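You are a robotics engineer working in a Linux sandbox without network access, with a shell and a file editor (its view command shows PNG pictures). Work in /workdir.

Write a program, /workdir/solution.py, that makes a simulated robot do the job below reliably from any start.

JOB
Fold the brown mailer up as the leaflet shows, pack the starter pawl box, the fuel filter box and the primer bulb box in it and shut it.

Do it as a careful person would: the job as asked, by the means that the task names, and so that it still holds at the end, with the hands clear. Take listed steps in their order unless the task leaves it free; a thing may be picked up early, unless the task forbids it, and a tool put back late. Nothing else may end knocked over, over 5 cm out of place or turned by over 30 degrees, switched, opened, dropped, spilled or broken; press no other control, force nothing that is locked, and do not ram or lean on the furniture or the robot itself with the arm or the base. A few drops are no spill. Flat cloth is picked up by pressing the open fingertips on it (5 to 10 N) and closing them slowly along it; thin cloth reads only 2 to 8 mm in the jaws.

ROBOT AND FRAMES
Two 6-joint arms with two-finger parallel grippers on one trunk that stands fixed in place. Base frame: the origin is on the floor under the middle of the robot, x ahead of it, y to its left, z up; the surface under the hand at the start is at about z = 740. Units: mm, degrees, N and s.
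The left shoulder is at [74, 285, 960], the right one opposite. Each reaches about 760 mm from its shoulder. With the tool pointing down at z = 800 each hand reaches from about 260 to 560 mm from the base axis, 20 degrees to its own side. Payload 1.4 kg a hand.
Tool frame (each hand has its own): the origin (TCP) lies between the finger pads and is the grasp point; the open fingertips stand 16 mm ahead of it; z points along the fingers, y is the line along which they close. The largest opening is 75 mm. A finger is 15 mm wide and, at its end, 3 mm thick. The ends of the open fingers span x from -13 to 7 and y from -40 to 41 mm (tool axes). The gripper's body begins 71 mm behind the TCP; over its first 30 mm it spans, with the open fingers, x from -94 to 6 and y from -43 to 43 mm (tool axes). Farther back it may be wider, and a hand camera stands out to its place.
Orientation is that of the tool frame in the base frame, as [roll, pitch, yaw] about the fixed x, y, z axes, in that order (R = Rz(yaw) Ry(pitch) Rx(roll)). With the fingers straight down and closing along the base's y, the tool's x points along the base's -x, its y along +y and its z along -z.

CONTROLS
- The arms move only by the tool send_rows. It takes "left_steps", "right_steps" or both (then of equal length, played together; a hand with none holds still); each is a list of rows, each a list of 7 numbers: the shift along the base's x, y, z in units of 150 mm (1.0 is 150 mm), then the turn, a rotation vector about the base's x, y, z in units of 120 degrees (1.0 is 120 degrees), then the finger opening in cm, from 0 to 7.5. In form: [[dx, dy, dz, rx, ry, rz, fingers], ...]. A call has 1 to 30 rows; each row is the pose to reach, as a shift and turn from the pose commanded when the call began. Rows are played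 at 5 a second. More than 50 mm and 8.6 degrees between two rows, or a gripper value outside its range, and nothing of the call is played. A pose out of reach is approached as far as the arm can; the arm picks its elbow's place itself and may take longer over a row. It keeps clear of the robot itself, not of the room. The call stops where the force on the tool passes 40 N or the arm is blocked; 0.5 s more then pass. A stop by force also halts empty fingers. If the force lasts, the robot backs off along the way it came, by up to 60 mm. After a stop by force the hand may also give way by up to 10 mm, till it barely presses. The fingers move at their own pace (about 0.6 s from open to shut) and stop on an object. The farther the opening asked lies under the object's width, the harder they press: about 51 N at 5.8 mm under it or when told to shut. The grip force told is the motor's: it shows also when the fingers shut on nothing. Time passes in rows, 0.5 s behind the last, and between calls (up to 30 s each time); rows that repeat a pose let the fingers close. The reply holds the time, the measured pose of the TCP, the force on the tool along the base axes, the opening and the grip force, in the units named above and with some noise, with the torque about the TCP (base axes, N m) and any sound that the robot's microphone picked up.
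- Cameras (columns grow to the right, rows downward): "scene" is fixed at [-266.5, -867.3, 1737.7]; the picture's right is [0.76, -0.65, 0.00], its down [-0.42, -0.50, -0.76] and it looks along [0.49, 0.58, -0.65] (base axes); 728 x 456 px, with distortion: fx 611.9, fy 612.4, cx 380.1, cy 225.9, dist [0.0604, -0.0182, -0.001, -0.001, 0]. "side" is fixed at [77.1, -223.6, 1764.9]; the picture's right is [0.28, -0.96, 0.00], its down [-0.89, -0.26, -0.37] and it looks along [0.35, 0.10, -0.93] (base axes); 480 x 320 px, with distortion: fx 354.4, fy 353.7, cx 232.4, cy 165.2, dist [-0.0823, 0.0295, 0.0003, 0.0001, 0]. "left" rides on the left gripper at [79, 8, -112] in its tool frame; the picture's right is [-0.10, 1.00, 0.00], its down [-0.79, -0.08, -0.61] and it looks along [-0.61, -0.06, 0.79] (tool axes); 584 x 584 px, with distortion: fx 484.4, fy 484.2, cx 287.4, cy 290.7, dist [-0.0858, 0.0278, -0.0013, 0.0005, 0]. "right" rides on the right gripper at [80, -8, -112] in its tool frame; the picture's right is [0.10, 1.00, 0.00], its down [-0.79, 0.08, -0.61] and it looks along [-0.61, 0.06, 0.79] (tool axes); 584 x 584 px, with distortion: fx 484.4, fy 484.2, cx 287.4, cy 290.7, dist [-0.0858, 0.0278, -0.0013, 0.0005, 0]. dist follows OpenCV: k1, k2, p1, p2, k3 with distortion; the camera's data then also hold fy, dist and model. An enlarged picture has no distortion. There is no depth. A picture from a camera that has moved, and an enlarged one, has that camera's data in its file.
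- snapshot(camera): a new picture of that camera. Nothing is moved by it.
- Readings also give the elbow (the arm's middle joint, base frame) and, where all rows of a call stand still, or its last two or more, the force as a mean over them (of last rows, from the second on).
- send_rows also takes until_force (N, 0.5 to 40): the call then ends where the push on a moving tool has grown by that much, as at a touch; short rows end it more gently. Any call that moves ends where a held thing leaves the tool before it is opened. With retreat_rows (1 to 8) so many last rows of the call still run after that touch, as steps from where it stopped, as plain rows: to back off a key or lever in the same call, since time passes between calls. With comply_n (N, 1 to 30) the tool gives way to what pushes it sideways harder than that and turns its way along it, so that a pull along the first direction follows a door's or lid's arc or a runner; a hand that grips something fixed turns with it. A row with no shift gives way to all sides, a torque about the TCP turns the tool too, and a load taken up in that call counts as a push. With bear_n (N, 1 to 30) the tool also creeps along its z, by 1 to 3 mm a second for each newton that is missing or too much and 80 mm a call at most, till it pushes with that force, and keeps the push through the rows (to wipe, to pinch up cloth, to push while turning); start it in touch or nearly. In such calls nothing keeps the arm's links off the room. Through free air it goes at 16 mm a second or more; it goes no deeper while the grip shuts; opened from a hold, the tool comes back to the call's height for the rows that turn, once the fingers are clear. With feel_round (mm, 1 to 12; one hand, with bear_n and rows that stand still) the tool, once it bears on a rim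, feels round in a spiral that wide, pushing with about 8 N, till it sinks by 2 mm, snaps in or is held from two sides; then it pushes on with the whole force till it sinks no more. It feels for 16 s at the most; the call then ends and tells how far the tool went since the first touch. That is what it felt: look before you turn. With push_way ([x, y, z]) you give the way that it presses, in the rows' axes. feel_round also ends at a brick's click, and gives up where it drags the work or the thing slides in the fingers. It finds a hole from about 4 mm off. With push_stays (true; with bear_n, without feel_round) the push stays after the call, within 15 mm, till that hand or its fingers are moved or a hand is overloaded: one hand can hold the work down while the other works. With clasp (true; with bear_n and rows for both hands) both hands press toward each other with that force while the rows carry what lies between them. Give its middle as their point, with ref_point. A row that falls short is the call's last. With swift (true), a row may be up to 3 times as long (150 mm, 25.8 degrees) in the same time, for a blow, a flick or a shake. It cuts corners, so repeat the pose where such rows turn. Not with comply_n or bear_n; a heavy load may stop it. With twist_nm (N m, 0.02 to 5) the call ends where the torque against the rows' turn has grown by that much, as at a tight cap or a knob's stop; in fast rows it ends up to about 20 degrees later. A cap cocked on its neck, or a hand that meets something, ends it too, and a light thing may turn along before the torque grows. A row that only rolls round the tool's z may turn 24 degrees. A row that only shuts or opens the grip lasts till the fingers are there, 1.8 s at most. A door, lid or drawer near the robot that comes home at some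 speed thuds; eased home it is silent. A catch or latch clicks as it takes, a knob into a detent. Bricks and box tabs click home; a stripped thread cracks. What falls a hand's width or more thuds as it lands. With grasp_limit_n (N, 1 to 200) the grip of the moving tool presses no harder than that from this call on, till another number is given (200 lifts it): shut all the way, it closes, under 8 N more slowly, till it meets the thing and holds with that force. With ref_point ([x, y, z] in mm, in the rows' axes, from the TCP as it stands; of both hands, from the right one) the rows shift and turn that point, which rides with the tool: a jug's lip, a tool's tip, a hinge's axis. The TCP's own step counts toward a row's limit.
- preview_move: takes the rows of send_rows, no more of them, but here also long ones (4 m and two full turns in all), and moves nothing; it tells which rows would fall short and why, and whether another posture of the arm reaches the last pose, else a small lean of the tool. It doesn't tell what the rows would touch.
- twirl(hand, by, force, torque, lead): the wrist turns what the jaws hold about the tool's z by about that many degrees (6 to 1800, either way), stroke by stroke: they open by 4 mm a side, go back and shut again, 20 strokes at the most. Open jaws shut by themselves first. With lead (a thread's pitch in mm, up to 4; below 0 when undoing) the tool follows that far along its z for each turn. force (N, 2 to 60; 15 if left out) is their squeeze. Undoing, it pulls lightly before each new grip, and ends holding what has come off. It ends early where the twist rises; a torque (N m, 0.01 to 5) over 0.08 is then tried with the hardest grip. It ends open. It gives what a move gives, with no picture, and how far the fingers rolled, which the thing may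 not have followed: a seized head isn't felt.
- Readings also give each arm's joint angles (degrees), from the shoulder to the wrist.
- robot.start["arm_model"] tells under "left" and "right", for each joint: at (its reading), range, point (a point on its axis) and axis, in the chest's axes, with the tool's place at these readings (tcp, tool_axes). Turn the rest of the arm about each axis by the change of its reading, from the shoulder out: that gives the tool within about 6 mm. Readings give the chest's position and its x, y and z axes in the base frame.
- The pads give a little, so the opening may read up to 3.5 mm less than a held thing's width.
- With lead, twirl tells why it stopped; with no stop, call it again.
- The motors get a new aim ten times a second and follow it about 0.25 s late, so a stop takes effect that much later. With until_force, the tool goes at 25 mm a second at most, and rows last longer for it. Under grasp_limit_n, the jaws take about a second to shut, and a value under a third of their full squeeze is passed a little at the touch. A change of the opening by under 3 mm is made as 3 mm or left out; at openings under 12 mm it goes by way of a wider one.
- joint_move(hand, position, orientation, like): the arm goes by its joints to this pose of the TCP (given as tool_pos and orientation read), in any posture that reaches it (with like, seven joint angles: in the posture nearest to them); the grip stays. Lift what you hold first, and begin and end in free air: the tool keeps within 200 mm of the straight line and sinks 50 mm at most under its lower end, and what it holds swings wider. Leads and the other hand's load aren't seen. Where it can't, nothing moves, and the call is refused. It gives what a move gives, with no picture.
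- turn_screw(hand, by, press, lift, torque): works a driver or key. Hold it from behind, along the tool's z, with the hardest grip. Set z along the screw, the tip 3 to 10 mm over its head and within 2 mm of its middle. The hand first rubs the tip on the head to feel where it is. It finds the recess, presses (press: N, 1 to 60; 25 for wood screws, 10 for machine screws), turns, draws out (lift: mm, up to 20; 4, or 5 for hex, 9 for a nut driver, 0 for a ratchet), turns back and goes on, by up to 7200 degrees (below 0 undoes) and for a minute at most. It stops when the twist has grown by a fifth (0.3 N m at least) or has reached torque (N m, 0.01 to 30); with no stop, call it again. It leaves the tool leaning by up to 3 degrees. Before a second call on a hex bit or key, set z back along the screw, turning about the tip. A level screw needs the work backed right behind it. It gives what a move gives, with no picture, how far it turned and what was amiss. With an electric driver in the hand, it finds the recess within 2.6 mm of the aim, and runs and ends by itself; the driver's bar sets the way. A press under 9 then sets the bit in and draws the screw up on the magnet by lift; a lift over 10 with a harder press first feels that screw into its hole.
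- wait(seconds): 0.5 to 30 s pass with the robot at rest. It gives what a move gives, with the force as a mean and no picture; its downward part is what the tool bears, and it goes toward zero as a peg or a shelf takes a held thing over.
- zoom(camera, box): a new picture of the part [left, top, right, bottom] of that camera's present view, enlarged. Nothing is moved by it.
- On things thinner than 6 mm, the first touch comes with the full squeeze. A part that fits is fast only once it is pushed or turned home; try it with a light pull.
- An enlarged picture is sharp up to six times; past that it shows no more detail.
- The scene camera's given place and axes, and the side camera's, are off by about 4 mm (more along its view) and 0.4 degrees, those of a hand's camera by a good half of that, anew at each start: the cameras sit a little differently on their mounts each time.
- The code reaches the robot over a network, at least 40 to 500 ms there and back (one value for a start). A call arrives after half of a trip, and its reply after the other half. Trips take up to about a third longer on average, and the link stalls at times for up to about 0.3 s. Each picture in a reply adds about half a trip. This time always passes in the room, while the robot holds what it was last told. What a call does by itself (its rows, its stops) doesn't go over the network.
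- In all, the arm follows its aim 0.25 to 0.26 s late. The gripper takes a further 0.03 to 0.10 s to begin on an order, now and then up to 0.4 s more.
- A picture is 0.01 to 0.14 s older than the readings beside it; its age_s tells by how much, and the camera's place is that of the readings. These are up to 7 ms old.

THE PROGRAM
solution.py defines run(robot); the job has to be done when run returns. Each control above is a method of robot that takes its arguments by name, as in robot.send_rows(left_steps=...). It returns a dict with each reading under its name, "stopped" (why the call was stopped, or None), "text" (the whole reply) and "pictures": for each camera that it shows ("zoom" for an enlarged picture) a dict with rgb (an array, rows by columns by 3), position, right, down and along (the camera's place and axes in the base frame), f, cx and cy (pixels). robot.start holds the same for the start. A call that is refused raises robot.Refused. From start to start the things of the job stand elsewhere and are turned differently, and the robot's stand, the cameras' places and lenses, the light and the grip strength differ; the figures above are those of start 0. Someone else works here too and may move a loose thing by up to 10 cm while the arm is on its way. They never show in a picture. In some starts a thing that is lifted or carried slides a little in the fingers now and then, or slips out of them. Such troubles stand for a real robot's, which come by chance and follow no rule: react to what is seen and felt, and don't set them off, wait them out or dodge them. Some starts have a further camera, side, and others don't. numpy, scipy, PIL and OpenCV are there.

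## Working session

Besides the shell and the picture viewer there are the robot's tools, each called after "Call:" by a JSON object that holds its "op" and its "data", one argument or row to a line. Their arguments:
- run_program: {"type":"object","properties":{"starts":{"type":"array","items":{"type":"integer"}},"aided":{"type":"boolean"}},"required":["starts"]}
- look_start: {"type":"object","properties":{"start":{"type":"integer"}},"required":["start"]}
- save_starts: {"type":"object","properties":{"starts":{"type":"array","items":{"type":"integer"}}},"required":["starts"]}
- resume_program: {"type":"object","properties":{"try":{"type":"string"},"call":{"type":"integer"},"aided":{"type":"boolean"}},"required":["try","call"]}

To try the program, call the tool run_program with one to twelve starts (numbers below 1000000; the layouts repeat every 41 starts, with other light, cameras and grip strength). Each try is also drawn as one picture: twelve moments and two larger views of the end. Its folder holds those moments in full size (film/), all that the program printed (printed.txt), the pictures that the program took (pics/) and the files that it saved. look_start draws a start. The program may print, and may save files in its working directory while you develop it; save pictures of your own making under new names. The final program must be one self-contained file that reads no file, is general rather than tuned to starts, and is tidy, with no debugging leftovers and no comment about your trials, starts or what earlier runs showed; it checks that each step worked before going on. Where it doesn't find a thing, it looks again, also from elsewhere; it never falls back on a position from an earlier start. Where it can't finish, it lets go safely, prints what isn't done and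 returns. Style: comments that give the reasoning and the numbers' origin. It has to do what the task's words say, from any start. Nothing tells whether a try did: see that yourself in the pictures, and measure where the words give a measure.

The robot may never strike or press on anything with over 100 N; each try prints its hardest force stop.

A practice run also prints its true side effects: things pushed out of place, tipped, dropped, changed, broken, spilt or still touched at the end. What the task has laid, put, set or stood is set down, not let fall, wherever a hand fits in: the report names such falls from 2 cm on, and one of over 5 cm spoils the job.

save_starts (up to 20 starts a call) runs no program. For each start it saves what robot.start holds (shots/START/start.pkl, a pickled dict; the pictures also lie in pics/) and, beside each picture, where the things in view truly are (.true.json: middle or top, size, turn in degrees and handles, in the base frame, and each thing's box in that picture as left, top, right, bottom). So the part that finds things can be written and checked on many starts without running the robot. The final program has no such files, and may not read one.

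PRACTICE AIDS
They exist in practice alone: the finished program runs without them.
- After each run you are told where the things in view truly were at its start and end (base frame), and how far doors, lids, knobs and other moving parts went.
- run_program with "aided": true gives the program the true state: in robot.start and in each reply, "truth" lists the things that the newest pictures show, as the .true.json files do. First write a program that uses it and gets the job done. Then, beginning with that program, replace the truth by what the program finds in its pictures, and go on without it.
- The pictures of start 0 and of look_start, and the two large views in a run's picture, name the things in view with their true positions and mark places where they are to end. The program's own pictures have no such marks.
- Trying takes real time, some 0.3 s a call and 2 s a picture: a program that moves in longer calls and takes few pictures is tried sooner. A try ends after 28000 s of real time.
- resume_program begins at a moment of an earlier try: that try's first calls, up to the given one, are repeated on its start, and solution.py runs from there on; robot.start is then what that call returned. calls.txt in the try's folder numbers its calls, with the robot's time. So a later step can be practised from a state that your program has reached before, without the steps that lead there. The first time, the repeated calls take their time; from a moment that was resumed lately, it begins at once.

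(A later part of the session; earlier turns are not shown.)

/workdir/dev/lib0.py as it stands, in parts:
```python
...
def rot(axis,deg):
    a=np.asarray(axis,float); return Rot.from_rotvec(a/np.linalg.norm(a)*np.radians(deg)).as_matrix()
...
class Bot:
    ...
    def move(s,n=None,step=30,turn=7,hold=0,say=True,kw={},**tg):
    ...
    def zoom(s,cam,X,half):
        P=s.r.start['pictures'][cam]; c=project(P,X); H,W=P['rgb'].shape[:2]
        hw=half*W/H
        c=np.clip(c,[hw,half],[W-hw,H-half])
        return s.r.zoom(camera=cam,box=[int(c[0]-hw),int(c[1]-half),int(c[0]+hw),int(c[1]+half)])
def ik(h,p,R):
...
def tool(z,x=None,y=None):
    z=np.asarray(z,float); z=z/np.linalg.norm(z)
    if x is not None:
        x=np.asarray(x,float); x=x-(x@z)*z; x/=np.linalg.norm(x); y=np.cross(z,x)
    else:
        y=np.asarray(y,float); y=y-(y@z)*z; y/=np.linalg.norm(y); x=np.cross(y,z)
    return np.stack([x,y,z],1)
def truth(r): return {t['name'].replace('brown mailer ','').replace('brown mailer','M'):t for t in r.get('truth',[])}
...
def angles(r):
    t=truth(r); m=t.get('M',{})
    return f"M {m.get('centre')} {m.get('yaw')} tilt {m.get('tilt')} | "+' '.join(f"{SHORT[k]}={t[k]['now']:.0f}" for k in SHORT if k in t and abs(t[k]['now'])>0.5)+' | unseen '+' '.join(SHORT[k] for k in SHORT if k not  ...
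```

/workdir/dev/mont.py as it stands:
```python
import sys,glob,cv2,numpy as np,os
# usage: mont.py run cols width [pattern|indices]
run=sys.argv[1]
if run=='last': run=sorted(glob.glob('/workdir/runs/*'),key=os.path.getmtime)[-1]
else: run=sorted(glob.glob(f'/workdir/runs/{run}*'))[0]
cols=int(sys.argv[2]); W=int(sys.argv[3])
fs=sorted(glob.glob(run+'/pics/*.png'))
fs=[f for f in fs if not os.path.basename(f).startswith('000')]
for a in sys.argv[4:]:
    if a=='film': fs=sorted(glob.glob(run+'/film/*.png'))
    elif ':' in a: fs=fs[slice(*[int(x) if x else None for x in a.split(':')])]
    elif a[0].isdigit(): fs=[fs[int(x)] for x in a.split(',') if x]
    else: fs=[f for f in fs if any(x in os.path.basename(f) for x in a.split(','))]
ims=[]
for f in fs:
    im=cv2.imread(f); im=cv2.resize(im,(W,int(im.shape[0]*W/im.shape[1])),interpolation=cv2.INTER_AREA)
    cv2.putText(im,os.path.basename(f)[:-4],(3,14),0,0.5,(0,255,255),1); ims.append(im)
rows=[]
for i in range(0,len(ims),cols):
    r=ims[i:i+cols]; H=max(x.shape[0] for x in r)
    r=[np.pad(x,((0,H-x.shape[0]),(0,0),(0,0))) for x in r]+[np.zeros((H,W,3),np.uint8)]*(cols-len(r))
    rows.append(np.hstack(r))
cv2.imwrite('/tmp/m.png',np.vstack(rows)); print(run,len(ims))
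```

Call:
{"op": "run_program", "data": {
  "starts": [19],
  "aided": true
}}

```text
start 19: the program ran to its end; ended at 35 s after 32 calls; force stops 0; side effects: order is still touched; picture: runs/005_start19/film.png
truly, at the start (base frame, mm): brown mailer middle [396.0, 21.0, 741.0], turned -69.0 degrees; starter pawl box middle [591.0, 289.0, 751.0], turned 116.0 degrees; brown mailer inside top [400.0, 22.0, 743.0], turned -69.0 degrees; fuel filter box middle [448.0, 266.0, 752.0], turned 152.0 degrees; primer bulb box middle [362.0, -325.0, 750.0], turned 146.0 degrees; brown mailer right front ear middle [357.0, -122.0, 741.0], turned to -0.0 degrees (shut 90.0, open 0.0); brown mailer front wall middle [314.0, -10.0, 741.0], turned to 0.0 degrees (shut 90.0, open 0.0); brown mailer right outer wall middle [442.0, -101.0, 741.0], turned to -0.0 degrees (shut 90.0, open 0.0); brown mailer right wall top middle [454.0, -133.0, 741.0], turned to 0.0 degrees (shut 90.0, open 0.0); brown mailer right inner wall middle [466.0, -165.0, 741.0], turned to 0.0 degrees (shut 90.0, open 0.0); brown mailer right back ear middle [519.0, -61.0, 741.0], turned to 0.0 degrees (shut 90.0, open 0.0); brown mailer left front ear middle [273.0, 103.0, 741.0], turned to -0.0 degrees (shut 90.0, open 0.0); brown mailer back wall middle [478.0, 52.0, 741.0], turned to -0.0 degrees (shut 90.0, open 0.0); brown mailer left outer wall middle [350.0, 143.0, 741.0], turned to -0.0 degrees (shut 90.0, open 0.0); brown mailer left inner wall middle [326.0, 207.0, 741.0], turned to 0.0 degrees (shut 90.0, open 0.0); brown mailer left wall top middle [338.0, 175.0, 741.0], turned to 0.0 degrees (shut 90.0, open 0.0)
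truly, at the end (base frame, mm): brown mailer middle [399.0, 21.0, 741.0], turned -68.0 degrees; starter pawl box middle [591.0, 289.0, 751.0], turned 116.0 degrees; brown mailer inside top [403.0, 22.0, 743.0], turned -68.0 degrees; fuel filter box middle [448.0, 266.0, 752.0], turned 152.0 degrees; primer bulb box middle [362.0, -325.0, 750.0], turned 146.0 degrees; brown mailer left outer wall middle [350.0, 141.0, 742.0], turned to 0.0 degrees (shut 90.0, open 0.0); brown mailer left back ear middle [434.0, 164.0, 742.0], turned to 0.0 degrees (shut 90.0, open 0.0); brown mailer front wall middle [317.0, -12.0, 742.0], turned to 0.0 degrees (shut 90.0, open 0.0); brown mailer back wall middle [481.0, 54.0, 741.0], turned to 0.0 degrees (shut 90.0, open 0.0); brown mailer right front ear middle [364.0, -123.0, 742.0], turned to 0.0 degrees (shut 90.0, open 0.0); brown mailer left wall top middle [337.0, 173.0, 742.0], turned to -0.0 degrees (shut 90.0, open 0.0); brown mailer right outer wall middle [448.0, -100.0, 742.0], turned to -0.0 degrees (shut 90.0, open 0.0); brown mailer left front ear middle [273.0, 99.0, 742.0], turned to 0.0 degrees (shut 90.0, open 0.0); brown mailer left inner wall middle [324.0, 205.0, 742.0], turned to -0.0 degrees (shut 90.0, open 0.0); brown mailer right wall top middle [461.0, -132.0, 742.0], turned to -0.0 degrees (shut 90.0, open 0.0); brown mailer left lid wing middle [519.0, 188.0, 742.0], turned to 0.0 degrees (shut 90.0, open 0.0)
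truly, parts that move: brown mailer right front ear turns from 90 (shut) to 0 (open) degrees: -0 at the start, -0 to -0 on the way, 0 at the end; brown mailer front wall turns from 90 (shut) to 0 (open) degrees: 0 at the start, 0 to 0 on the way, 0 at the end; brown mailer right outer wall turns from 90 (shut) to 0 (open) degrees: -0 at the start, -0 to -0 on the way, -0 at the end; brown mailer right wall top turns from 90 (shut) to 0 (open) degrees: 0 at the start, 0 to 0 on the way, -0 at the end; brown mailer right inner wall turns from 90 (shut) to 0 (open) degrees: 0 at the start, 0 to 0 on the way, 0 at the end; brown mailer right back ear turns from 90 (shut) to 0 (open) degrees: 0 at the start, 0 to 0 on the way, 0 at the end; brown mailer left front ear turns from 90 (shut) to 0 (open) degrees: -0 at the start, -0 to -0 on the way, 0 at the end; brown mailer back wall turns from 90 (shut) to 0 (open) degrees: -0 at the start, -0 to -0 on the way, 0 at the end
 [293.3 -74.1 757.4] err [1.  1.3 4.2] rot [ 0.4 -0.  -0.4] F [-0.6, -0.9, 4.1] open 30.5 J [59.4, 25.4, 0.0, 141.9, -11.9, 108.1, -55.1] stop None
t=23.4 right cmd [299.8 -71.6 758.4] err [-3.8 -1.4  3. ] rot [-0.1  0.1 -0.1] F [-3.0, -0.9, 3.3] open 30.5 J [59.1, 25.6, 0.0, 141.4, -11.2, 108.0, -55.7] stop None
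M [396.0, 21.0, 741.0] -69.0 tilt 0 |  | unseen T RT RI RBe Rw
t=24.7 right cmd [305.4 -69.5 758.4] err [-6.9 -2.4  2.7] rot [-0.7  0.5  0.2] F [-5.2, -2.2, 5.2] open 30.5 J [58.7, 25.9, 0.0, 140.3, -10.0, 107.7, -56.4] stop None
M [396.0, 21.0, 741.0] -69.0 tilt 0 |  | unseen T RT RI RBe Rw
t=26.1 right cmd [309.1 -68.  758.4] err [-9.  -3.4  3. ] rot [-1.   0.8  0.3] F [-4.6, -1.5, 5.8] open 30.5 J [58.4, 26.1, 0.0, 139.7, -9.2, 107.4, -56.7] stop None
M [396.0, 21.0, 741.0] -69.0 tilt 0 |  | unseen T RT RI RBe Rw
t=27.3 right cmd [312.9 -66.6 758.4] err [-5.4 -3.5  2.9] rot [-0.7  0.6  0.1] F [-2.7, -1.5, 3.8] open 30.5 J [57.3, 26.7, 0.0, 138.8, -9.6, 107.1, -57.6] stop None
M [398.0, 21.0, 742.0] -68.0 tilt 0 |  | unseen T RT RI RBe Rw
t=28.8 right cmd [313.5 -66.4 766.3] err [-5.4 -3.4 -4.2] rot [-0.6  0.5  0.1] F [-1.6, -0.8, -1.2] open 30.5 J [57.3, 26.6, 0.0, 138.7, -9.4, 107.1, -57.6] stop None
M [399.0, 21.0, 741.0] -68.0 tilt 0 |  | unseen T RT RI RBe Rw
t=29.9 right cmd [314.1 -66.1 771.3] err [-4.7 -3.8 -6.3] rot [-0.8  0.6 -0. ] F [-1.1, -0.4, -1.0] open 30.5 J [57.1, 26.1, 0.0, 138.3, -8.4, 107.1, -57.7] stop None
M [399.0, 21.0, 741.0] -68.0 tilt 0 |  | unseen T RT RI RBe Rw
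t=30.9 right cmd [316.5 -65.2 780.9] err [-3.2 -2.9 -4.8] rot [-0.4  0.3 -0.1] F [-0.6, 0.7, -1.2] open 30.5 J [56.7, 23.9, 0.0, 137.7, -6.2, 107.0, -58.1] stop None
M [399.0, 21.0, 741.0] -68.0 tilt 0 |  | unseen T RT RI RBe Rw
t=32.0 right cmd [320.5 -63.7 789.9] err [-3.3 -3.6 -4.7] rot [-0.6  0.2 -0.1] F [-0.8, 0.6, -1.2] open 30.5 J [56.2, 22.5, 0.0, 136.5, -3.6, 107.0, -58.5] stop None
M [399.0, 21.0, 741.0] -68.0 tilt 0 |  | unseen T RT RI RBe Rw
t=33.0 right cmd [328.9 -60.4 801.7] err [-2.4 -3.  -5.8] rot [-0.6  0.1 -0.1] F [0.2, 0.3, -0.4] open 30.5 J [55.2, 21.5, 0.0, 134.1, -0.7, 106.6, -59.5] stop None
M [399.0, 21.0, 741.0] -68.0 tilt 0 |  | unseen L T RI RBe Rw
t=34.1 right cmd [339.9 -56.2 810.7] err [-3.3 -4.  -6.9] rot [-0.7  0.3 -0.1] F [-0.5, 1.3, -2.0] open 30.5 J [54.0, 21.4, 0.0, 131.5, 2.1, 106.1, -60.6] stop None
M [399.0, 21.0, 741.0] -68.0 tilt 0 |  | unseen L T RI RBe Rw
M [399.0, 21.0, 741.0] -68.0 tilt 0 |  | unseen L T RI RBe Rw
```

```bash
cd /workdir; d=$(ls -dt runs/* | head -1); cat $d/printed.txt; python3 dev/mont.py last 3 560
```

```text
[ 33.7  39.3 104.7  21.7 100.3  36.8]
[ 58.8  25.7 141.2 -11.4 107.9 -56.1]
t=4.0 left cmd [399.4  78.1 854.7] err [-4.5  3.3  2.4] rot [-0.4  0.5 -0.1] F [-2.4, 3.0, -0.1] open 0.0 J [33.4, 27.2, 0.0, 98.4, 40.2, 99.6, 36.6] stop None
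t=4.0 right cmd [293.3 -74.1 861.4] err [ 1.7 -1.2 -1.5] rot [-0.5  0.7 -0.7] F [1.7, 3.1, -0.4] open 30.5 J [59.0, 5.6, 0.0, 134.7, 16.3, 107.9, -55.2] stop None
t=5.3 left cmd [399.4  78.1 774.7] err [ 2.3 -2.7  5.5] rot [-0.9 -0.1 -0.1] F [-0.4, 0.7, 1.0] open 0.0 J [33.6, 36.5, 0.0, 103.5, 25.1, 99.6, 36.7] stop None
t=5.3 right cmd [293.3 -74.1 781.4] err [1.6 2.6 4.8] rot [ 0.7 -0.2 -0.5] F [0.7, -0.7, 2.8] open 30.5 J [59.4, 19.7, 0.0, 141.0, -5.5, 108.1, -54.9] stop None
t=6.7 left cmd [399.4  78.1 767.7] err [ 1.1 -2.2  5.2] rot [-0.8 -0.  -0.1] F [0.8, 0.1, 1.4] open 0.0 J [33.6, 37.3, 0.0, 104.0, 23.9, 99.6, 36.7] stop None
t=8.0 left cmd [399.4  78.1 762.7] err [ 1.5 -2.4  6.5] rot [-0.8 -0.  -0.1] F [0.5, 0.5, 1.3] open 0.0 J [33.6, 37.9, 0.0, 104.0, 23.3, 99.6, 36.8] stop None
t=9.3 left cmd [399.4  78.1 759.7] err [ 1.9 -2.3  6.7] rot [-0.9 -0.1 -0.1] F [0.1, 0.4, 1.7] open 0.0 J [33.6, 38.2, 0.0, 104.3, 22.6, 99.6, 36.8] stop None
t=10.5 left cmd [399.4  78.1 757.7] err [ 1.7 -2.3  7.1] rot [-0.8 -0.1 -0. ] F [0.5, 0.1, 2.5] open 0.0 J [33.6, 38.4, 0.0, 104.3, 22.5, 99.6, 36.8] stop None
t=11.8 left cmd [399.4  78.1 754.7] err [ 1.7 -2.2  9.7] rot [-0.8 -0.1 -0. ] F [-1.0, -0.6, 4.6] open 0.0 J [33.6, 38.5, 0.0, 104.3, 22.4, 99.6, 36.8] stop None
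t=13.0 left cmd [399.4  78.1 751.7] err [ 1.9 -1.9 12.5] rot [-0.8 -0.1 -0. ] F [-0.4, 0.9, 5.4] open 0.0 J [33.5, 38.5, 0.0, 104.3, 22.3, 99.6, 36.8] stop None
t=14.3 left cmd [399.4  78.1 748.7] err [ 1.8 -2.  15.2] rot [-0.8 -0.1 -0. ] F [-1.1, 0.7, 7.2] open 0.0 J [33.6, 38.5, 0.0, 104.3, 22.3, 99.6, 36.8] stop None
t=15.5 right cmd [293.3 -74.1 771.4] err [0.8 1.7 3.5] rot [ 0.4  0.  -0.4] F [0.2, -0.5, 1.6] open 30.5 J [59.4, 22.2, 0.0, 141.5, -8.2, 108.1, -55.0] stop None
t=16.8 right cmd [293.3 -74.1 766.4] err [1.2 2.  4.1] rot [ 0.4 -0.  -0.4] F [0.2, -0.5, 1.2] open 30.5 J [59.4, 23.3, 0.0, 141.5, -9.4, 108.1, -55.0] stop None
t=18.0 right cmd [293.3 -74.1 763.4] err [0.8 1.8 4.1] rot [ 0.5 -0.  -0.4] F [0.9, -0.2, 0.7] open 30.5 J [59.4, 23.9, 0.0, 141.7, -10.3, 108.1, -55.0] stop None
t=19.2 right cmd [293.3 -74.1 761.4] err [0.7 1.4 3.6] rot [ 0.5 -0.  -0.4] F [-0.3, 0.5, 1.3] open 30.5 J [59.5, 24.5, 0.0, 141.8, -10.9, 108.1, -55.0] stop None
t=20.5 right cmd [293.3 -74.1 759.4] err [0.7 1.1 3.3] rot [ 0.4  0.  -0.4] F [-0.5, 0.2, 1.4] open 30.5 J [59.4, 25.1, 0.0, 141.9, -11.5, 108.1, -55.0] stop None
t=21.8 right cmd [293.3 -74.1 757.4] err [1.  1.3 4.2] rot [ 0.4 -0.  -0.4] F [-0.6, -0.9, 4.1] open 30.5 J [59.4, 25.4, 0.0, 141.9, -11.9, 108.1, -55.1] stop None
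t=23.4 right cmd [299.8 -71.6 758.4] err [-3.8 -1.4  3. ] rot [-0.1  0.1 -0.1] F [-3.0, -0.9, 3.3] open 30.5 J [59.1, 25.6, 0.0, 141.4, -11.2, 108.0, -55.7] stop None
M [396.0, 21.0, 741.0] -69.0 tilt 0 |  | unseen T RT RI RBe Rw
t=24.7 right cmd [305.4 -69.5 758.4] err [-6.9 -2.4  2.7] rot [-0.7  0.5  0.2] F [-5.2, -2.2, 5.2] open 30.5 J [58.7, 25.9, 0.0, 140.3, -10.0, 107.7, -56.4] stop None
M [396.0, 21.0, 741.0] -69.0 tilt 0 |  | unseen T RT RI RBe Rw
t=26.1 right cmd [309.1 -68.  758.4] err [-9.  -3.4  3. ] rot [-1.   0.8  0.3] F [-4.6, -1.5, 5.8] open 30.5 J [58.4, 26.1, 0.0, 139.7, -9.2, 107.4, -56.7] stop None
M [396.0, 21.0, 741.0] -69.0 tilt 0 |  | unseen T RT RI RBe Rw
t=27.3 right cmd [312.9 -66.6 758.4] err [-5.4 -3.5  2.9] rot [-0.7  0.6  0.1] F [-2.7, -1.5, 3.8] open 30.5 J [57.3, 26.7, 0.0, 138.8, -9.6, 107.1, -57.6] stop None
M [398.0, 21.0, 742.0] -68.0 tilt 0 |  | unseen T RT RI RBe Rw
t=28.8 right cmd [313.5 -66.4 766.3] err [-5.4 -3.4 -4.2] rot [-0.6  0.5  0.1] F [-1.6, -0.8, -1.2] open 30.5 J [57.3, 26.6, 0.0, 138.7, -9.4, 107.1, -57.6] stop None
M [399.0, 21.0, 741.0] -68.0 tilt 0 |  | unseen T RT RI RBe Rw
t=29.9 right cmd [314.1 -66.1 771.3] err [-4.7 -3.8 -6.3] rot [-0.8  0.6 -0. ] F [-1.1, -0.4, -1.0] open 30.5 J [57.1, 26.1, 0.0, 138.3, -8.4, 107.1, -57.7] stop None
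M [399.0, 21.0, 741.0] -68.0 tilt 0 |  | unseen T RT RI RBe Rw
t=30.9 right cmd [316.5 -65.2 780.9] err [-3.2 -2.9 -4.8] rot [-0.4  0.3 -0.1] F [-0.6, 0.7, -1.2] open 30.5 J [56.7, 23.9, 0.0, 137.7, -6.2, 107.0, -58.1] stop None
M [399.0, 21.0, 741.0] -68.0 tilt 0 |  | unseen T RT RI RBe Rw
t=32.0 right cmd [320.5 -63.7 789.9] err [-3.3 -3.6 -4.7] rot [-0.6  0.2 -0.1] F [-0.8, 0.6, -1.2] open 30.5 J [56.2, 22.5, 0.0, 136.5, -3.6, 107.0, -58.5] stop None
M [399.0, 21.0, 741.0] -68.0 tilt 0 |  | unseen T RT RI RBe Rw
t=33.0 right cmd [328.9 -60.4 801.7] err [-2.4 -3.  -5.8] rot [-0.6  0.1 -0.1] F [0.2, 0.3, -0.4] open 30.5 J [55.2, 21.5, 0.0, 134.1, -0.7, 106.6, -59.5] stop None
M [399.0, 21.0, 741.0] -68.0 tilt 0 |  | unseen L T RI RBe Rw
t=34.1 right cmd [339.9 -56.2 810.7] err [-3.3 -4.  -6.9] rot [-0.7  0.3 -0.1] F [-0.5, 1.3, -2.0] open 30.5 J [54.0, 21.4, 0.0, 131.5, 2.1, 106.1, -60.6] stop None
M [399.0, 21.0, 741.0] -68.0 tilt 0 |  | unseen L T RI RBe Rw
M [399.0, 21.0, 741.0] -68.0 tilt 0 |  | unseen L T RI RBe Rw
/workdir/runs/005_start19 7
```

View /tmp/m.png

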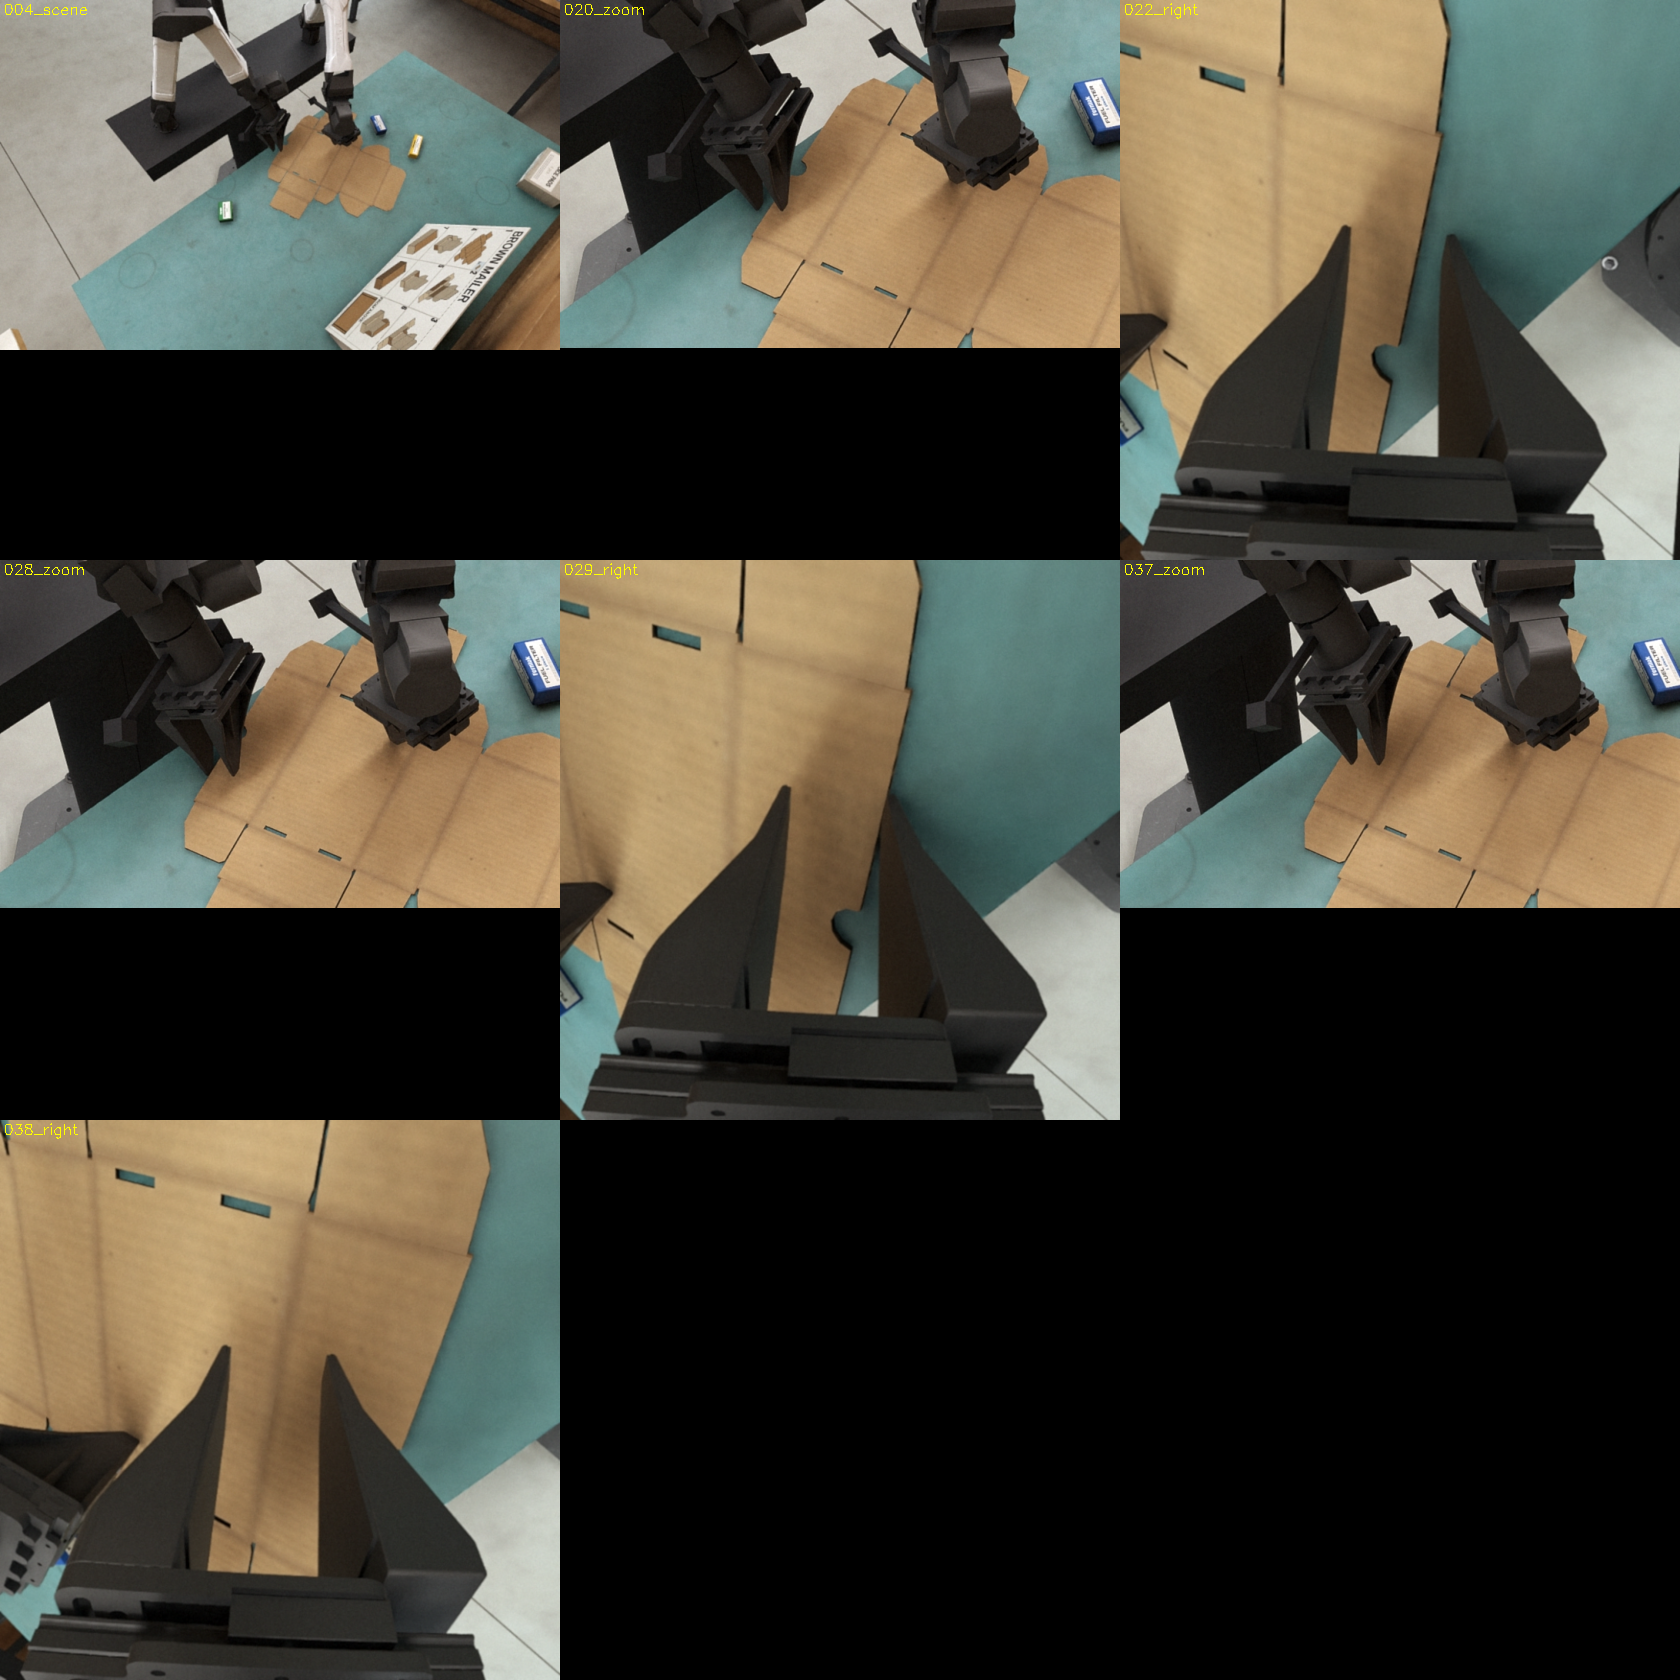

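```bash
cd /workdir; cat >> dev/lib0.py <<'EOF'
def print(*a):
    with open('log.txt','a') as f: f.write(' '.join(str(x) for x in a)+'\n')
EOF
cat > dev/show.sh <<'EOF'
#!/bin/bash
d=$(ls -dt /workdir/runs/* | head -1); echo $d; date; cat $d/log.txt 2>/dev/null || find $d -name log.txt -exec cat {} \;
tail -5 $d/printed.txt
EOF
chmod +x dev/show.sh
cat > /tmp/e.py <<'EOF'
def run(robot):
    b=Bot(robot)
    m=truth(robot.start)['M']; c=np.array(m['centre'][:2]+[740.]); M=rot([0,0,1],m['yaw'])
    W=lambda u,v,z: c+M@np.array([u,v,z],float)
    RL=M@tool([0.35,0.0,-1],x=[-1,-0.3,0])
    tipL=lambda P,R: P-R@[-2,0,16]
    print(ik('left',tipL(W(25,45,3),RL),RL))
    th=np.radians(30)
    RR=M@tool([0,np.sin(th),-np.cos(th)],x=[1,0,0])
    o=30
    sy=-1 if (RR[:,1]@M[:,1])>0 else 1
    tipR=lambda P,R: P-R@[-2,sy*o/2,16]
    b.move(left=(tipL(W(25,45,100),RL),RL,0),right=(tipR(W(30,-130,100),RR),RR,o),say=0)
    b.move(left=(tipL(W(25,45,20),RL),),right=(tipR(W(30,-130,20),RR),),say=0)
    b.move(left=(tipL(W(25,45,-22),RL),),right=(tipR(W(30,-130,-3),RR),),step=8)
    robot.snapshot(camera='scene')
    for v in (-114,-105):
        r=b.move(right=(tipR(W(30,v,-2),RR),),hold=2)
    for v,z in ((-105,3),(-105,7),(-105,11),(-105,15),(-104,20),(-101,28),(-96,38),(-88,46),(-78,52)):
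        r=b.move(right=(tipR(W(30,v,z),RR),),hold=1); print(angles(r))
    r=b.zoom('scene',W(0,-60,40),70); print(angles(r)); robot.snapshot(camera='right')
EOF
cat dev/lib0.py /tmp/e.py > solution.py
```

```text
(no output)
```

Call:
{"op": "run_program", "data": {
  "starts": [19],
  "aided": true
}}

```text
start 19: the program ran to its end; ended at 20 s after 17 calls; force stops 0; side effects: order is still touched; order back is still touched; picture: runs/006_start19/film.png
truly, at the start (base frame, mm): brown mailer middle [396.0, 21.0, 741.0], turned -69.0 degrees; starter pawl box middle [591.0, 289.0, 751.0], turned 116.0 degrees; brown mailer inside top [400.0, 22.0, 743.0], turned -69.0 degrees; fuel filter box middle [448.0, 266.0, 752.0], turned 152.0 degrees; primer bulb box middle [362.0, -325.0, 750.0], turned 146.0 degrees; brown mailer right front ear middle [357.0, -122.0, 741.0], turned to -0.0 degrees (shut 90.0, open 0.0); brown mailer front wall middle [314.0, -10.0, 741.0], turned to 0.0 degrees (shut 90.0, open 0.0); brown mailer right outer wall middle [442.0, -101.0, 741.0], turned to -0.0 degrees (shut 90.0, open 0.0); brown mailer right wall top middle [454.0, -133.0, 741.0], turned to 0.0 degrees (shut 90.0, open 0.0); brown mailer right inner wall middle [466.0, -165.0, 741.0], turned to 0.0 degrees (shut 90.0, open 0.0); brown mailer right back ear middle [519.0, -61.0, 741.0], turned to 0.0 degrees (shut 90.0, open 0.0); brown mailer left front ear middle [273.0, 103.0, 741.0], turned to -0.0 degrees (shut 90.0, open 0.0); brown mailer back wall middle [478.0, 52.0, 741.0], turned to -0.0 degrees (shut 90.0, open 0.0); brown mailer left outer wall middle [350.0, 143.0, 741.0], turned to -0.0 degrees (shut 90.0, open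 0.0); brown mailer left inner wall middle [326.0, 207.0, 741.0], turned to 0.0 degrees (shut 90.0, open 0.0); brown mailer left wall top middle [338.0, 175.0, 741.0], turned to 0.0 degrees (shut 90.0, open 0.0)
truly, at the end (base frame, mm): brown mailer middle [404.0, 18.0, 742.0], turned -67.0 degrees; starter pawl box middle [591.0, 289.0, 751.0], turned 116.0 degrees; brown mailer inside top [408.0, 20.0, 743.0], turned -67.0 degrees; fuel filter box middle [448.0, 266.0, 752.0], turned 152.0 degrees; primer bulb box middle [362.0, -325.0, 750.0], turned 146.0 degrees; brown mailer back wall middle [486.0, 52.0, 742.0], turned to 0.0 degrees (shut 90.0, open 0.0); brown mailer front wall middle [323.0, -16.0, 742.0], turned to -0.0 degrees (shut 90.0, open 0.0); brown mailer right front ear middle [371.0, -126.0, 742.0], turned to 0.0 degrees (shut 90.0, open 0.0); brown mailer right back ear middle [530.0, -59.0, 742.0], turned to 0.0 degrees (shut 90.0, open 0.0); brown mailer lid middle [565.0, 86.0, 742.0], turned to -0.0 degrees (shut 90.0, open 0.0); brown mailer right outer wall middle [454.0, -102.0, 742.0], turned to 0.0 degrees (shut 90.0, open 0.0); brown mailer left back ear middle [438.0, 162.0, 742.0], turned to 0.0 degrees (shut 90.0, open 0.0); brown mailer left outer wall middle [354.0, 138.0, 742.0], turned to 0.0 degrees (shut 90.0, open 0.0); brown mailer right lid wing middle [608.0, -16.0, 742.0], turned to 0.0 degrees (shut 90.0, open 0.0); brown mailer right wall top middle [468.0, -134.0, 742.0], turned to -0.0 degrees (shut 90.0, open 0.0); brown mailer left front ear middle [278.0, 96.0, 742.0], turned to 0.0 degrees (shut 90.0, open 0.0)
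truly, parts that move: brown mailer right front ear turns from 90 (shut) to 0 (open) degrees: -0 at the start, -0 to -0 on the way, 0 at the end; brown mailer front wall turns from 90 (shut) to 0 (open) degrees: 0 at the start, 0 to 0 on the way, -0 at the end; brown mailer right outer wall turns from 90 (shut) to 0 (open) degrees: -0 at the start, -0 to -0 on the way, 0 at the end; brown mailer right wall top turns from 90 (shut) to 0 (open) degrees: 0 at the start, 0 to 0 on the way, -0 at the end; brown mailer right inner wall turns from 90 (shut) to 0 (open) degrees: 0 at the start, 0 to 0 on the way, 0 at the end; brown mailer right back ear turns from 90 (shut) to 0 (open) degrees: 0 at the start, 0 to 0 on the way, 0 at the end; brown mailer left front ear turns from 90 (shut) to 0 (open) degrees: -0 at the start, -0 to -0 on the way, 0 at the end; brown mailer back wall turns from 90 (shut) to 0 (open) degrees: -0 at the start, -0 to -0 on the way, 0 at the end
```

```bash
cd /workdir; dev/show.sh; python3 dev/mont.py last 2 560 1:
```

```text
/workdir/runs/006_start19
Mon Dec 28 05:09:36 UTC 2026
[ 33.7  52.3  80.5  31.3  79.  -16.1]
t=7.3 left cmd [443.9  20.2 732.5] err [ 3.5 -0.6 32. ] rot [ 0.  -0.9  0.7] F [-3.9, 3.5, 11.7] open 0.0 J [33.7, 51.5, 0.0, 80.2, 31.6, 79.7, -15.6] stop None
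t=7.3 right cmd [290.8 -53.7 758.4] err [0.6 2.3 4.4] rot [ 0.4 -0.  -0.4] F [0.6, -0.7, 1.1] open 30.5 J [62.0, 27.3, 0.0, 137.3, -8.4, 109.2, -52.6] stop None
t=8.8 right cmd [305.7 -47.9 759.4] err [-6.  -5.1  2.1] rot [-1.   0.3 -0.2] F [-3.0, -2.7, 4.3] open 30.5 J [60.6, 28.2, 0.0, 135.6, -6.8, 108.8, -54.3] stop None
t=10.0 right cmd [314.1 -44.7 759.4] err [-8.  -7.6  1.9] rot [-1.9  0.6 -0.2] F [-6.0, -2.7, 5.1] open 30.5 J [59.7, 29.1, 0.0, 133.8, -5.2, 108.7, -55.2] stop None
t=11.1 right cmd [314.1 -44.7 764.4] err [-7.8 -7.5 -2.7] rot [-1.8  0.6 -0.2] F [-3.6, -2.3, 2.0] open 30.5 J [59.7, 29.0, 0.0, 133.8, -5.1, 108.7, -55.2] stop None
M [404.0, 18.0, 742.0] -67.0 tilt 0 |  | unseen T RI LT LI Lw
t=12.1 right cmd [314.1 -44.7 768.4] err [-7.7 -7.7 -6.3] rot [-1.9  0.8 -0.2] F [-3.3, -0.9, -0.7] open 30.5 J [59.6, 28.9, 0.0, 133.6, -4.7, 108.5, -55.2] stop None
M [404.0, 18.0, 742.0] -67.0 tilt 0 |  | unseen T RI LT LI Lw
t=13.2 right cmd [314.1 -44.7 772.4] err [-7.4 -7.7 -9.6] rot [-2.1  0.9 -0.2] F [-1.9, -0.2, -1.8] open 30.5 J [59.5, 28.8, 0.0, 133.4, -4.2, 108.5, -55.3] stop None
M [404.0, 18.0, 742.0] -67.0 tilt 0 |  | unseen T RI LT LI Lw
t=14.3 right cmd [314.1 -44.7 776.4] err [-4.6 -4.5 -7.3] rot [-1.3  0.5 -0.3] F [-1.9, 1.1, -2.0] open 30.5 J [59.4, 27.8, 0.0, 133.1, -3.8, 108.5, -55.4] stop None
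M [404.0, 18.0, 742.0] -67.0 tilt 0 |  | unseen T RI LT LI Lw
t=15.3 right cmd [315.  -44.4 781.4] err [-2.9 -3.  -5.6] rot [-0.8  0.1 -0.3] F [-1.4, 0.8, -0.6] open 30.5 J [59.2, 26.7, 0.0, 132.8, -3.0, 108.4, -55.6] stop None
M [404.0, 18.0, 742.0] -67.0 tilt 0 |  | unseen T RI LT LI Lw
t=16.4 right cmd [317.8 -43.3 789.4] err [-3.1 -3.4 -5.2] rot [-0.9  0.1 -0.4] F [-0.3, 0.2, -1.8] open 30.5 J [58.9, 25.3, 0.0, 132.0, -0.9, 108.4, -55.8] stop None
M [404.0, 18.0, 742.0] -67.0 tilt 0 |  | unseen T RI LT LI Lw
t=17.4 right cmd [322.5 -41.5 799.4] err [-3.7 -3.6 -5.8] rot [-0.9 -0.  -0.4] F [1.4, 2.4, -2.9] open 30.5 J [58.4, 24.0, 0.0, 130.8, 1.4, 108.2, -56.3] stop None
M [404.0, 18.0, 742.0] -67.0 tilt 0 |  | unseen T RI LT LI Lw
t=18.5 right cmd [330.  -38.6 807.4] err [-3.2 -3.7 -6. ] rot [-1.   0.1 -0.4] F [0.5, 0.7, -0.1] open 30.5 J [57.5, 23.6, 0.0, 128.7, 3.7, 107.9, -57.2] stop None
M [404.0, 18.0, 742.0] -67.0 tilt 0 |  | unseen T RI LT LI Lw
t=19.5 right cmd [339.3 -35.  813.4] err [-2.1 -1.4 -3.7] rot [-0.4 -0.  -0. ] F [1.8, 1.3, -2.2] open 30.5 J [56.4, 23.5, 0.0, 126.2, 5.3, 107.1, -58.5] stop None
M [404.0, 18.0, 742.0] -67.0 tilt 0 |  | unseen T RI LT LI Lw
M [404.0, 18.0, 742.0] -67.0 tilt 0 |  | unseen T RI LT LI Lw
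/workdir/runs/006_start19 2
```

View /tmp/m.png

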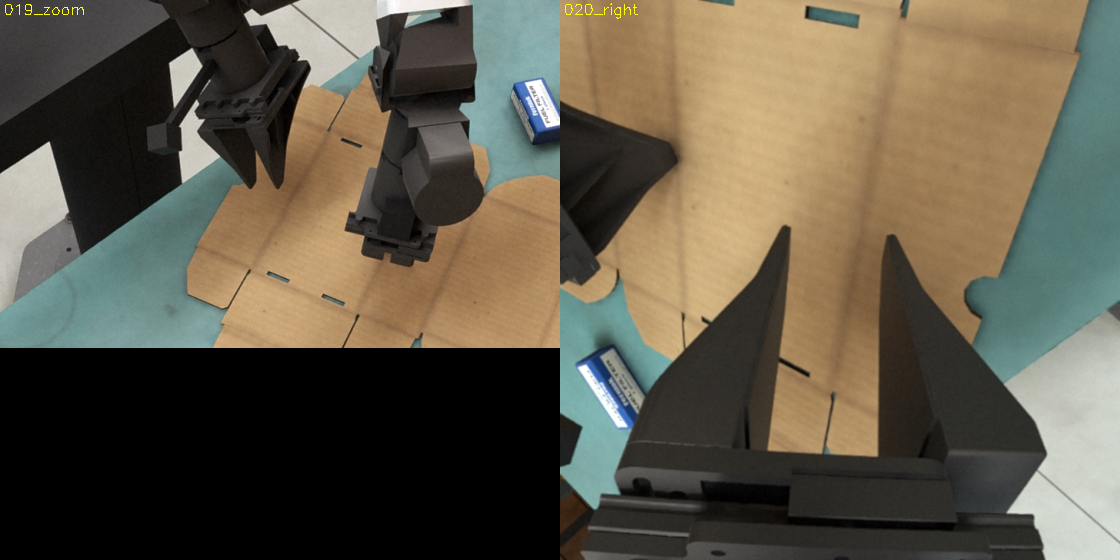

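```bash
cd /workdir; cat > /tmp/e.py <<'EOF'
def run(robot):
    b=Bot(robot)
    def frame():
        m=truth(b.last)['M']; c=np.array(m['centre'][:2]+[740.]); M=rot([0,0,1],m['yaw'])
        return M,(lambda u,v,z: c+M@np.array([u,v,z],float))
    M,W=frame()
    RL=M@tool([0.35,0.0,-1],x=[-1,-0.3,0])
    tipL=lambda P,R: P-R@[-2,0,16]
    b.move(left=(tipL(W(25,35,100),RL),RL,0),say=0)
    for tilt,o in ((8,70),(20,40),(45,30)):
        M,W=frame()
        th=np.radians(tilt)
        RR=M@tool([0,np.sin(th),-np.cos(th)],x=[1,0,0])
        sy=-1 if (RR[:,1]@M[:,1])>0 else 1
        tipR=lambda P,R: P-R@[-2,sy*o/2,16]
        print('tilt',tilt)
        b.move(right=(tipR(W(30,-130,60),RR),RR,o),say=0)
        b.move(left=(tipL(W(25,35,20),RL),),right=(tipR(W(30,-130,20),RR),),say=0)
        b.move(left=(tipL(W(25,35,-40),RL),),right=(tipR(W(30,-130,-3),RR),),step=8)
        robot.snapshot(camera='scene')
        r=b.move(right=(tipR(W(30,-114,-2),RR),),hold=2)
        r=b.move(left=(tipL(W(25,15,-40),RL),),right=(tipR(W(30,-95,-2),RR),),n=4,hold=2);print(angles(r))
        robot.zoom(camera='right',box=[230,170,430,370])
        for v,z in ((-95,5),(-95,10),(-95,15),(-95,20),(-95,28),(-92,38)):
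            r=b.move(right=(tipR(W(30,v,z),RR),),hold=1); print(angles(r))
        r=b.zoom('scene',W(0,-60,40),70)
        b.move(right=(tipR(W(30,-130,70),RR),),say=0)
        r=b.move(left=(tipL(W(25,35,30),RL),),say=0); print(angles(r))
EOF
cat dev/lib0.py /tmp/e.py > solution.py
```

```text
(no output)
```

Call:
{"op": "run_program", "data": {
  "starts": [19],
  "aided": true
}}

```text
start 19: the program ran to its end; ended at 55 s after 49 calls; force stops 0; side effects: none; picture: runs/007_start19/film.png
truly, at the start (base frame, mm): brown mailer middle [396.0, 21.0, 741.0], turned -69.0 degrees; starter pawl box middle [591.0, 289.0, 751.0], turned 116.0 degrees; brown mailer inside top [400.0, 22.0, 743.0], turned -69.0 degrees; fuel filter box middle [448.0, 266.0, 752.0], turned 152.0 degrees; primer bulb box middle [362.0, -325.0, 750.0], turned 146.0 degrees; brown mailer right front ear middle [357.0, -122.0, 741.0], turned to -0.0 degrees (shut 90.0, open 0.0); brown mailer front wall middle [314.0, -10.0, 741.0], turned to 0.0 degrees (shut 90.0, open 0.0); brown mailer right outer wall middle [442.0, -101.0, 741.0], turned to -0.0 degrees (shut 90.0, open 0.0); brown mailer right wall top middle [454.0, -133.0, 741.0], turned to 0.0 degrees (shut 90.0, open 0.0); brown mailer right inner wall middle [466.0, -165.0, 741.0], turned to 0.0 degrees (shut 90.0, open 0.0); brown mailer right back ear middle [519.0, -61.0, 741.0], turned to 0.0 degrees (shut 90.0, open 0.0); brown mailer left front ear middle [273.0, 103.0, 741.0], turned to -0.0 degrees (shut 90.0, open 0.0); brown mailer back wall middle [478.0, 52.0, 741.0], turned to -0.0 degrees (shut 90.0, open 0.0); brown mailer left outer wall middle [350.0, 143.0, 741.0], turned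 to -0.0 degrees (shut 90.0, open 0.0); brown mailer left inner wall middle [326.0, 207.0, 741.0], turned to 0.0 degrees (shut 90.0, open 0.0); brown mailer left wall top middle [338.0, 175.0, 741.0], turned to 0.0 degrees (shut 90.0, open 0.0)
truly, at the end (base frame, mm): brown mailer middle [391.0, 18.0, 742.0], turned -70.0 degrees; starter pawl box middle [591.0, 289.0, 751.0], turned 116.0 degrees; brown mailer inside top [395.0, 19.0, 743.0], turned -70.0 degrees; fuel filter box middle [448.0, 266.0, 752.0], turned 152.0 degrees; primer bulb box middle [362.0, -325.0, 750.0], turned 146.0 degrees; brown mailer back wall middle [474.0, 48.0, 741.0], turned to -0.0 degrees (shut 90.0, open 0.0); brown mailer lid middle [555.0, 78.0, 742.0], turned to 0.0 degrees (shut 90.0, open 0.0); brown mailer right back ear middle [514.0, -65.0, 742.0], turned to 0.0 degrees (shut 90.0, open 0.0); brown mailer left back ear middle [430.0, 160.0, 742.0], turned to 0.0 degrees (shut 90.0, open 0.0); brown mailer right outer wall middle [436.0, -104.0, 742.0], turned to 0.0 degrees (shut 90.0, open 0.0); brown mailer right lid wing middle [593.0, -25.0, 742.0], turned to 0.0 degrees (shut 90.0, open 0.0); brown mailer front wall middle [309.0, -13.0, 742.0], turned to -0.0 degrees (shut 90.0, open 0.0); brown mailer left outer wall middle [346.0, 140.0, 742.0], turned to 0.0 degrees (shut 90.0, open 0.0); brown mailer left lid wing middle [517.0, 182.0, 742.0], turned to 0.0 degrees (shut 90.0, open 0.0); brown mailer right wall top middle [448.0, -137.0, 742.0], turned to -0.0 degrees (shut 90.0, open 0.0); brown mailer right front ear middle [351.0, -125.0, 742.0], turned to 0.0 degrees (shut 90.0, open 0.0)
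truly, parts that move: brown mailer right front ear turns from 90 (shut) to 0 (open) degrees: -0 at the start, -0 to -0 on the way, 0 at the end; brown mailer front wall turns from 90 (shut) to 0 (open) degrees: 0 at the start, 0 to 0 on the way, -0 at the end; brown mailer right outer wall turns from 90 (shut) to 0 (open) degrees: -0 at the start, -0 to -0 on the way, 0 at the end; brown mailer right wall top turns from 90 (shut) to 0 (open) degrees: 0 at the start, 0 to 0 on the way, -0 at the end; brown mailer right inner wall turns from 90 (shut) to 0 (open) degrees: 0 at the start, 0 to 0 on the way, 0 at the end; brown mailer right back ear turns from 90 (shut) to 0 (open) degrees: 0 at the start, 0 to 0 on the way, 0 at the end; brown mailer left front ear turns from 90 (shut) to 0 (open) degrees: -0 at the start, -0 to -0 on the way, -0 at the end; brown mailer back wall turns from 90 (shut) to 0 (open) degrees: -0 at the start, -0 to -0 on the way, -0 at the end
```

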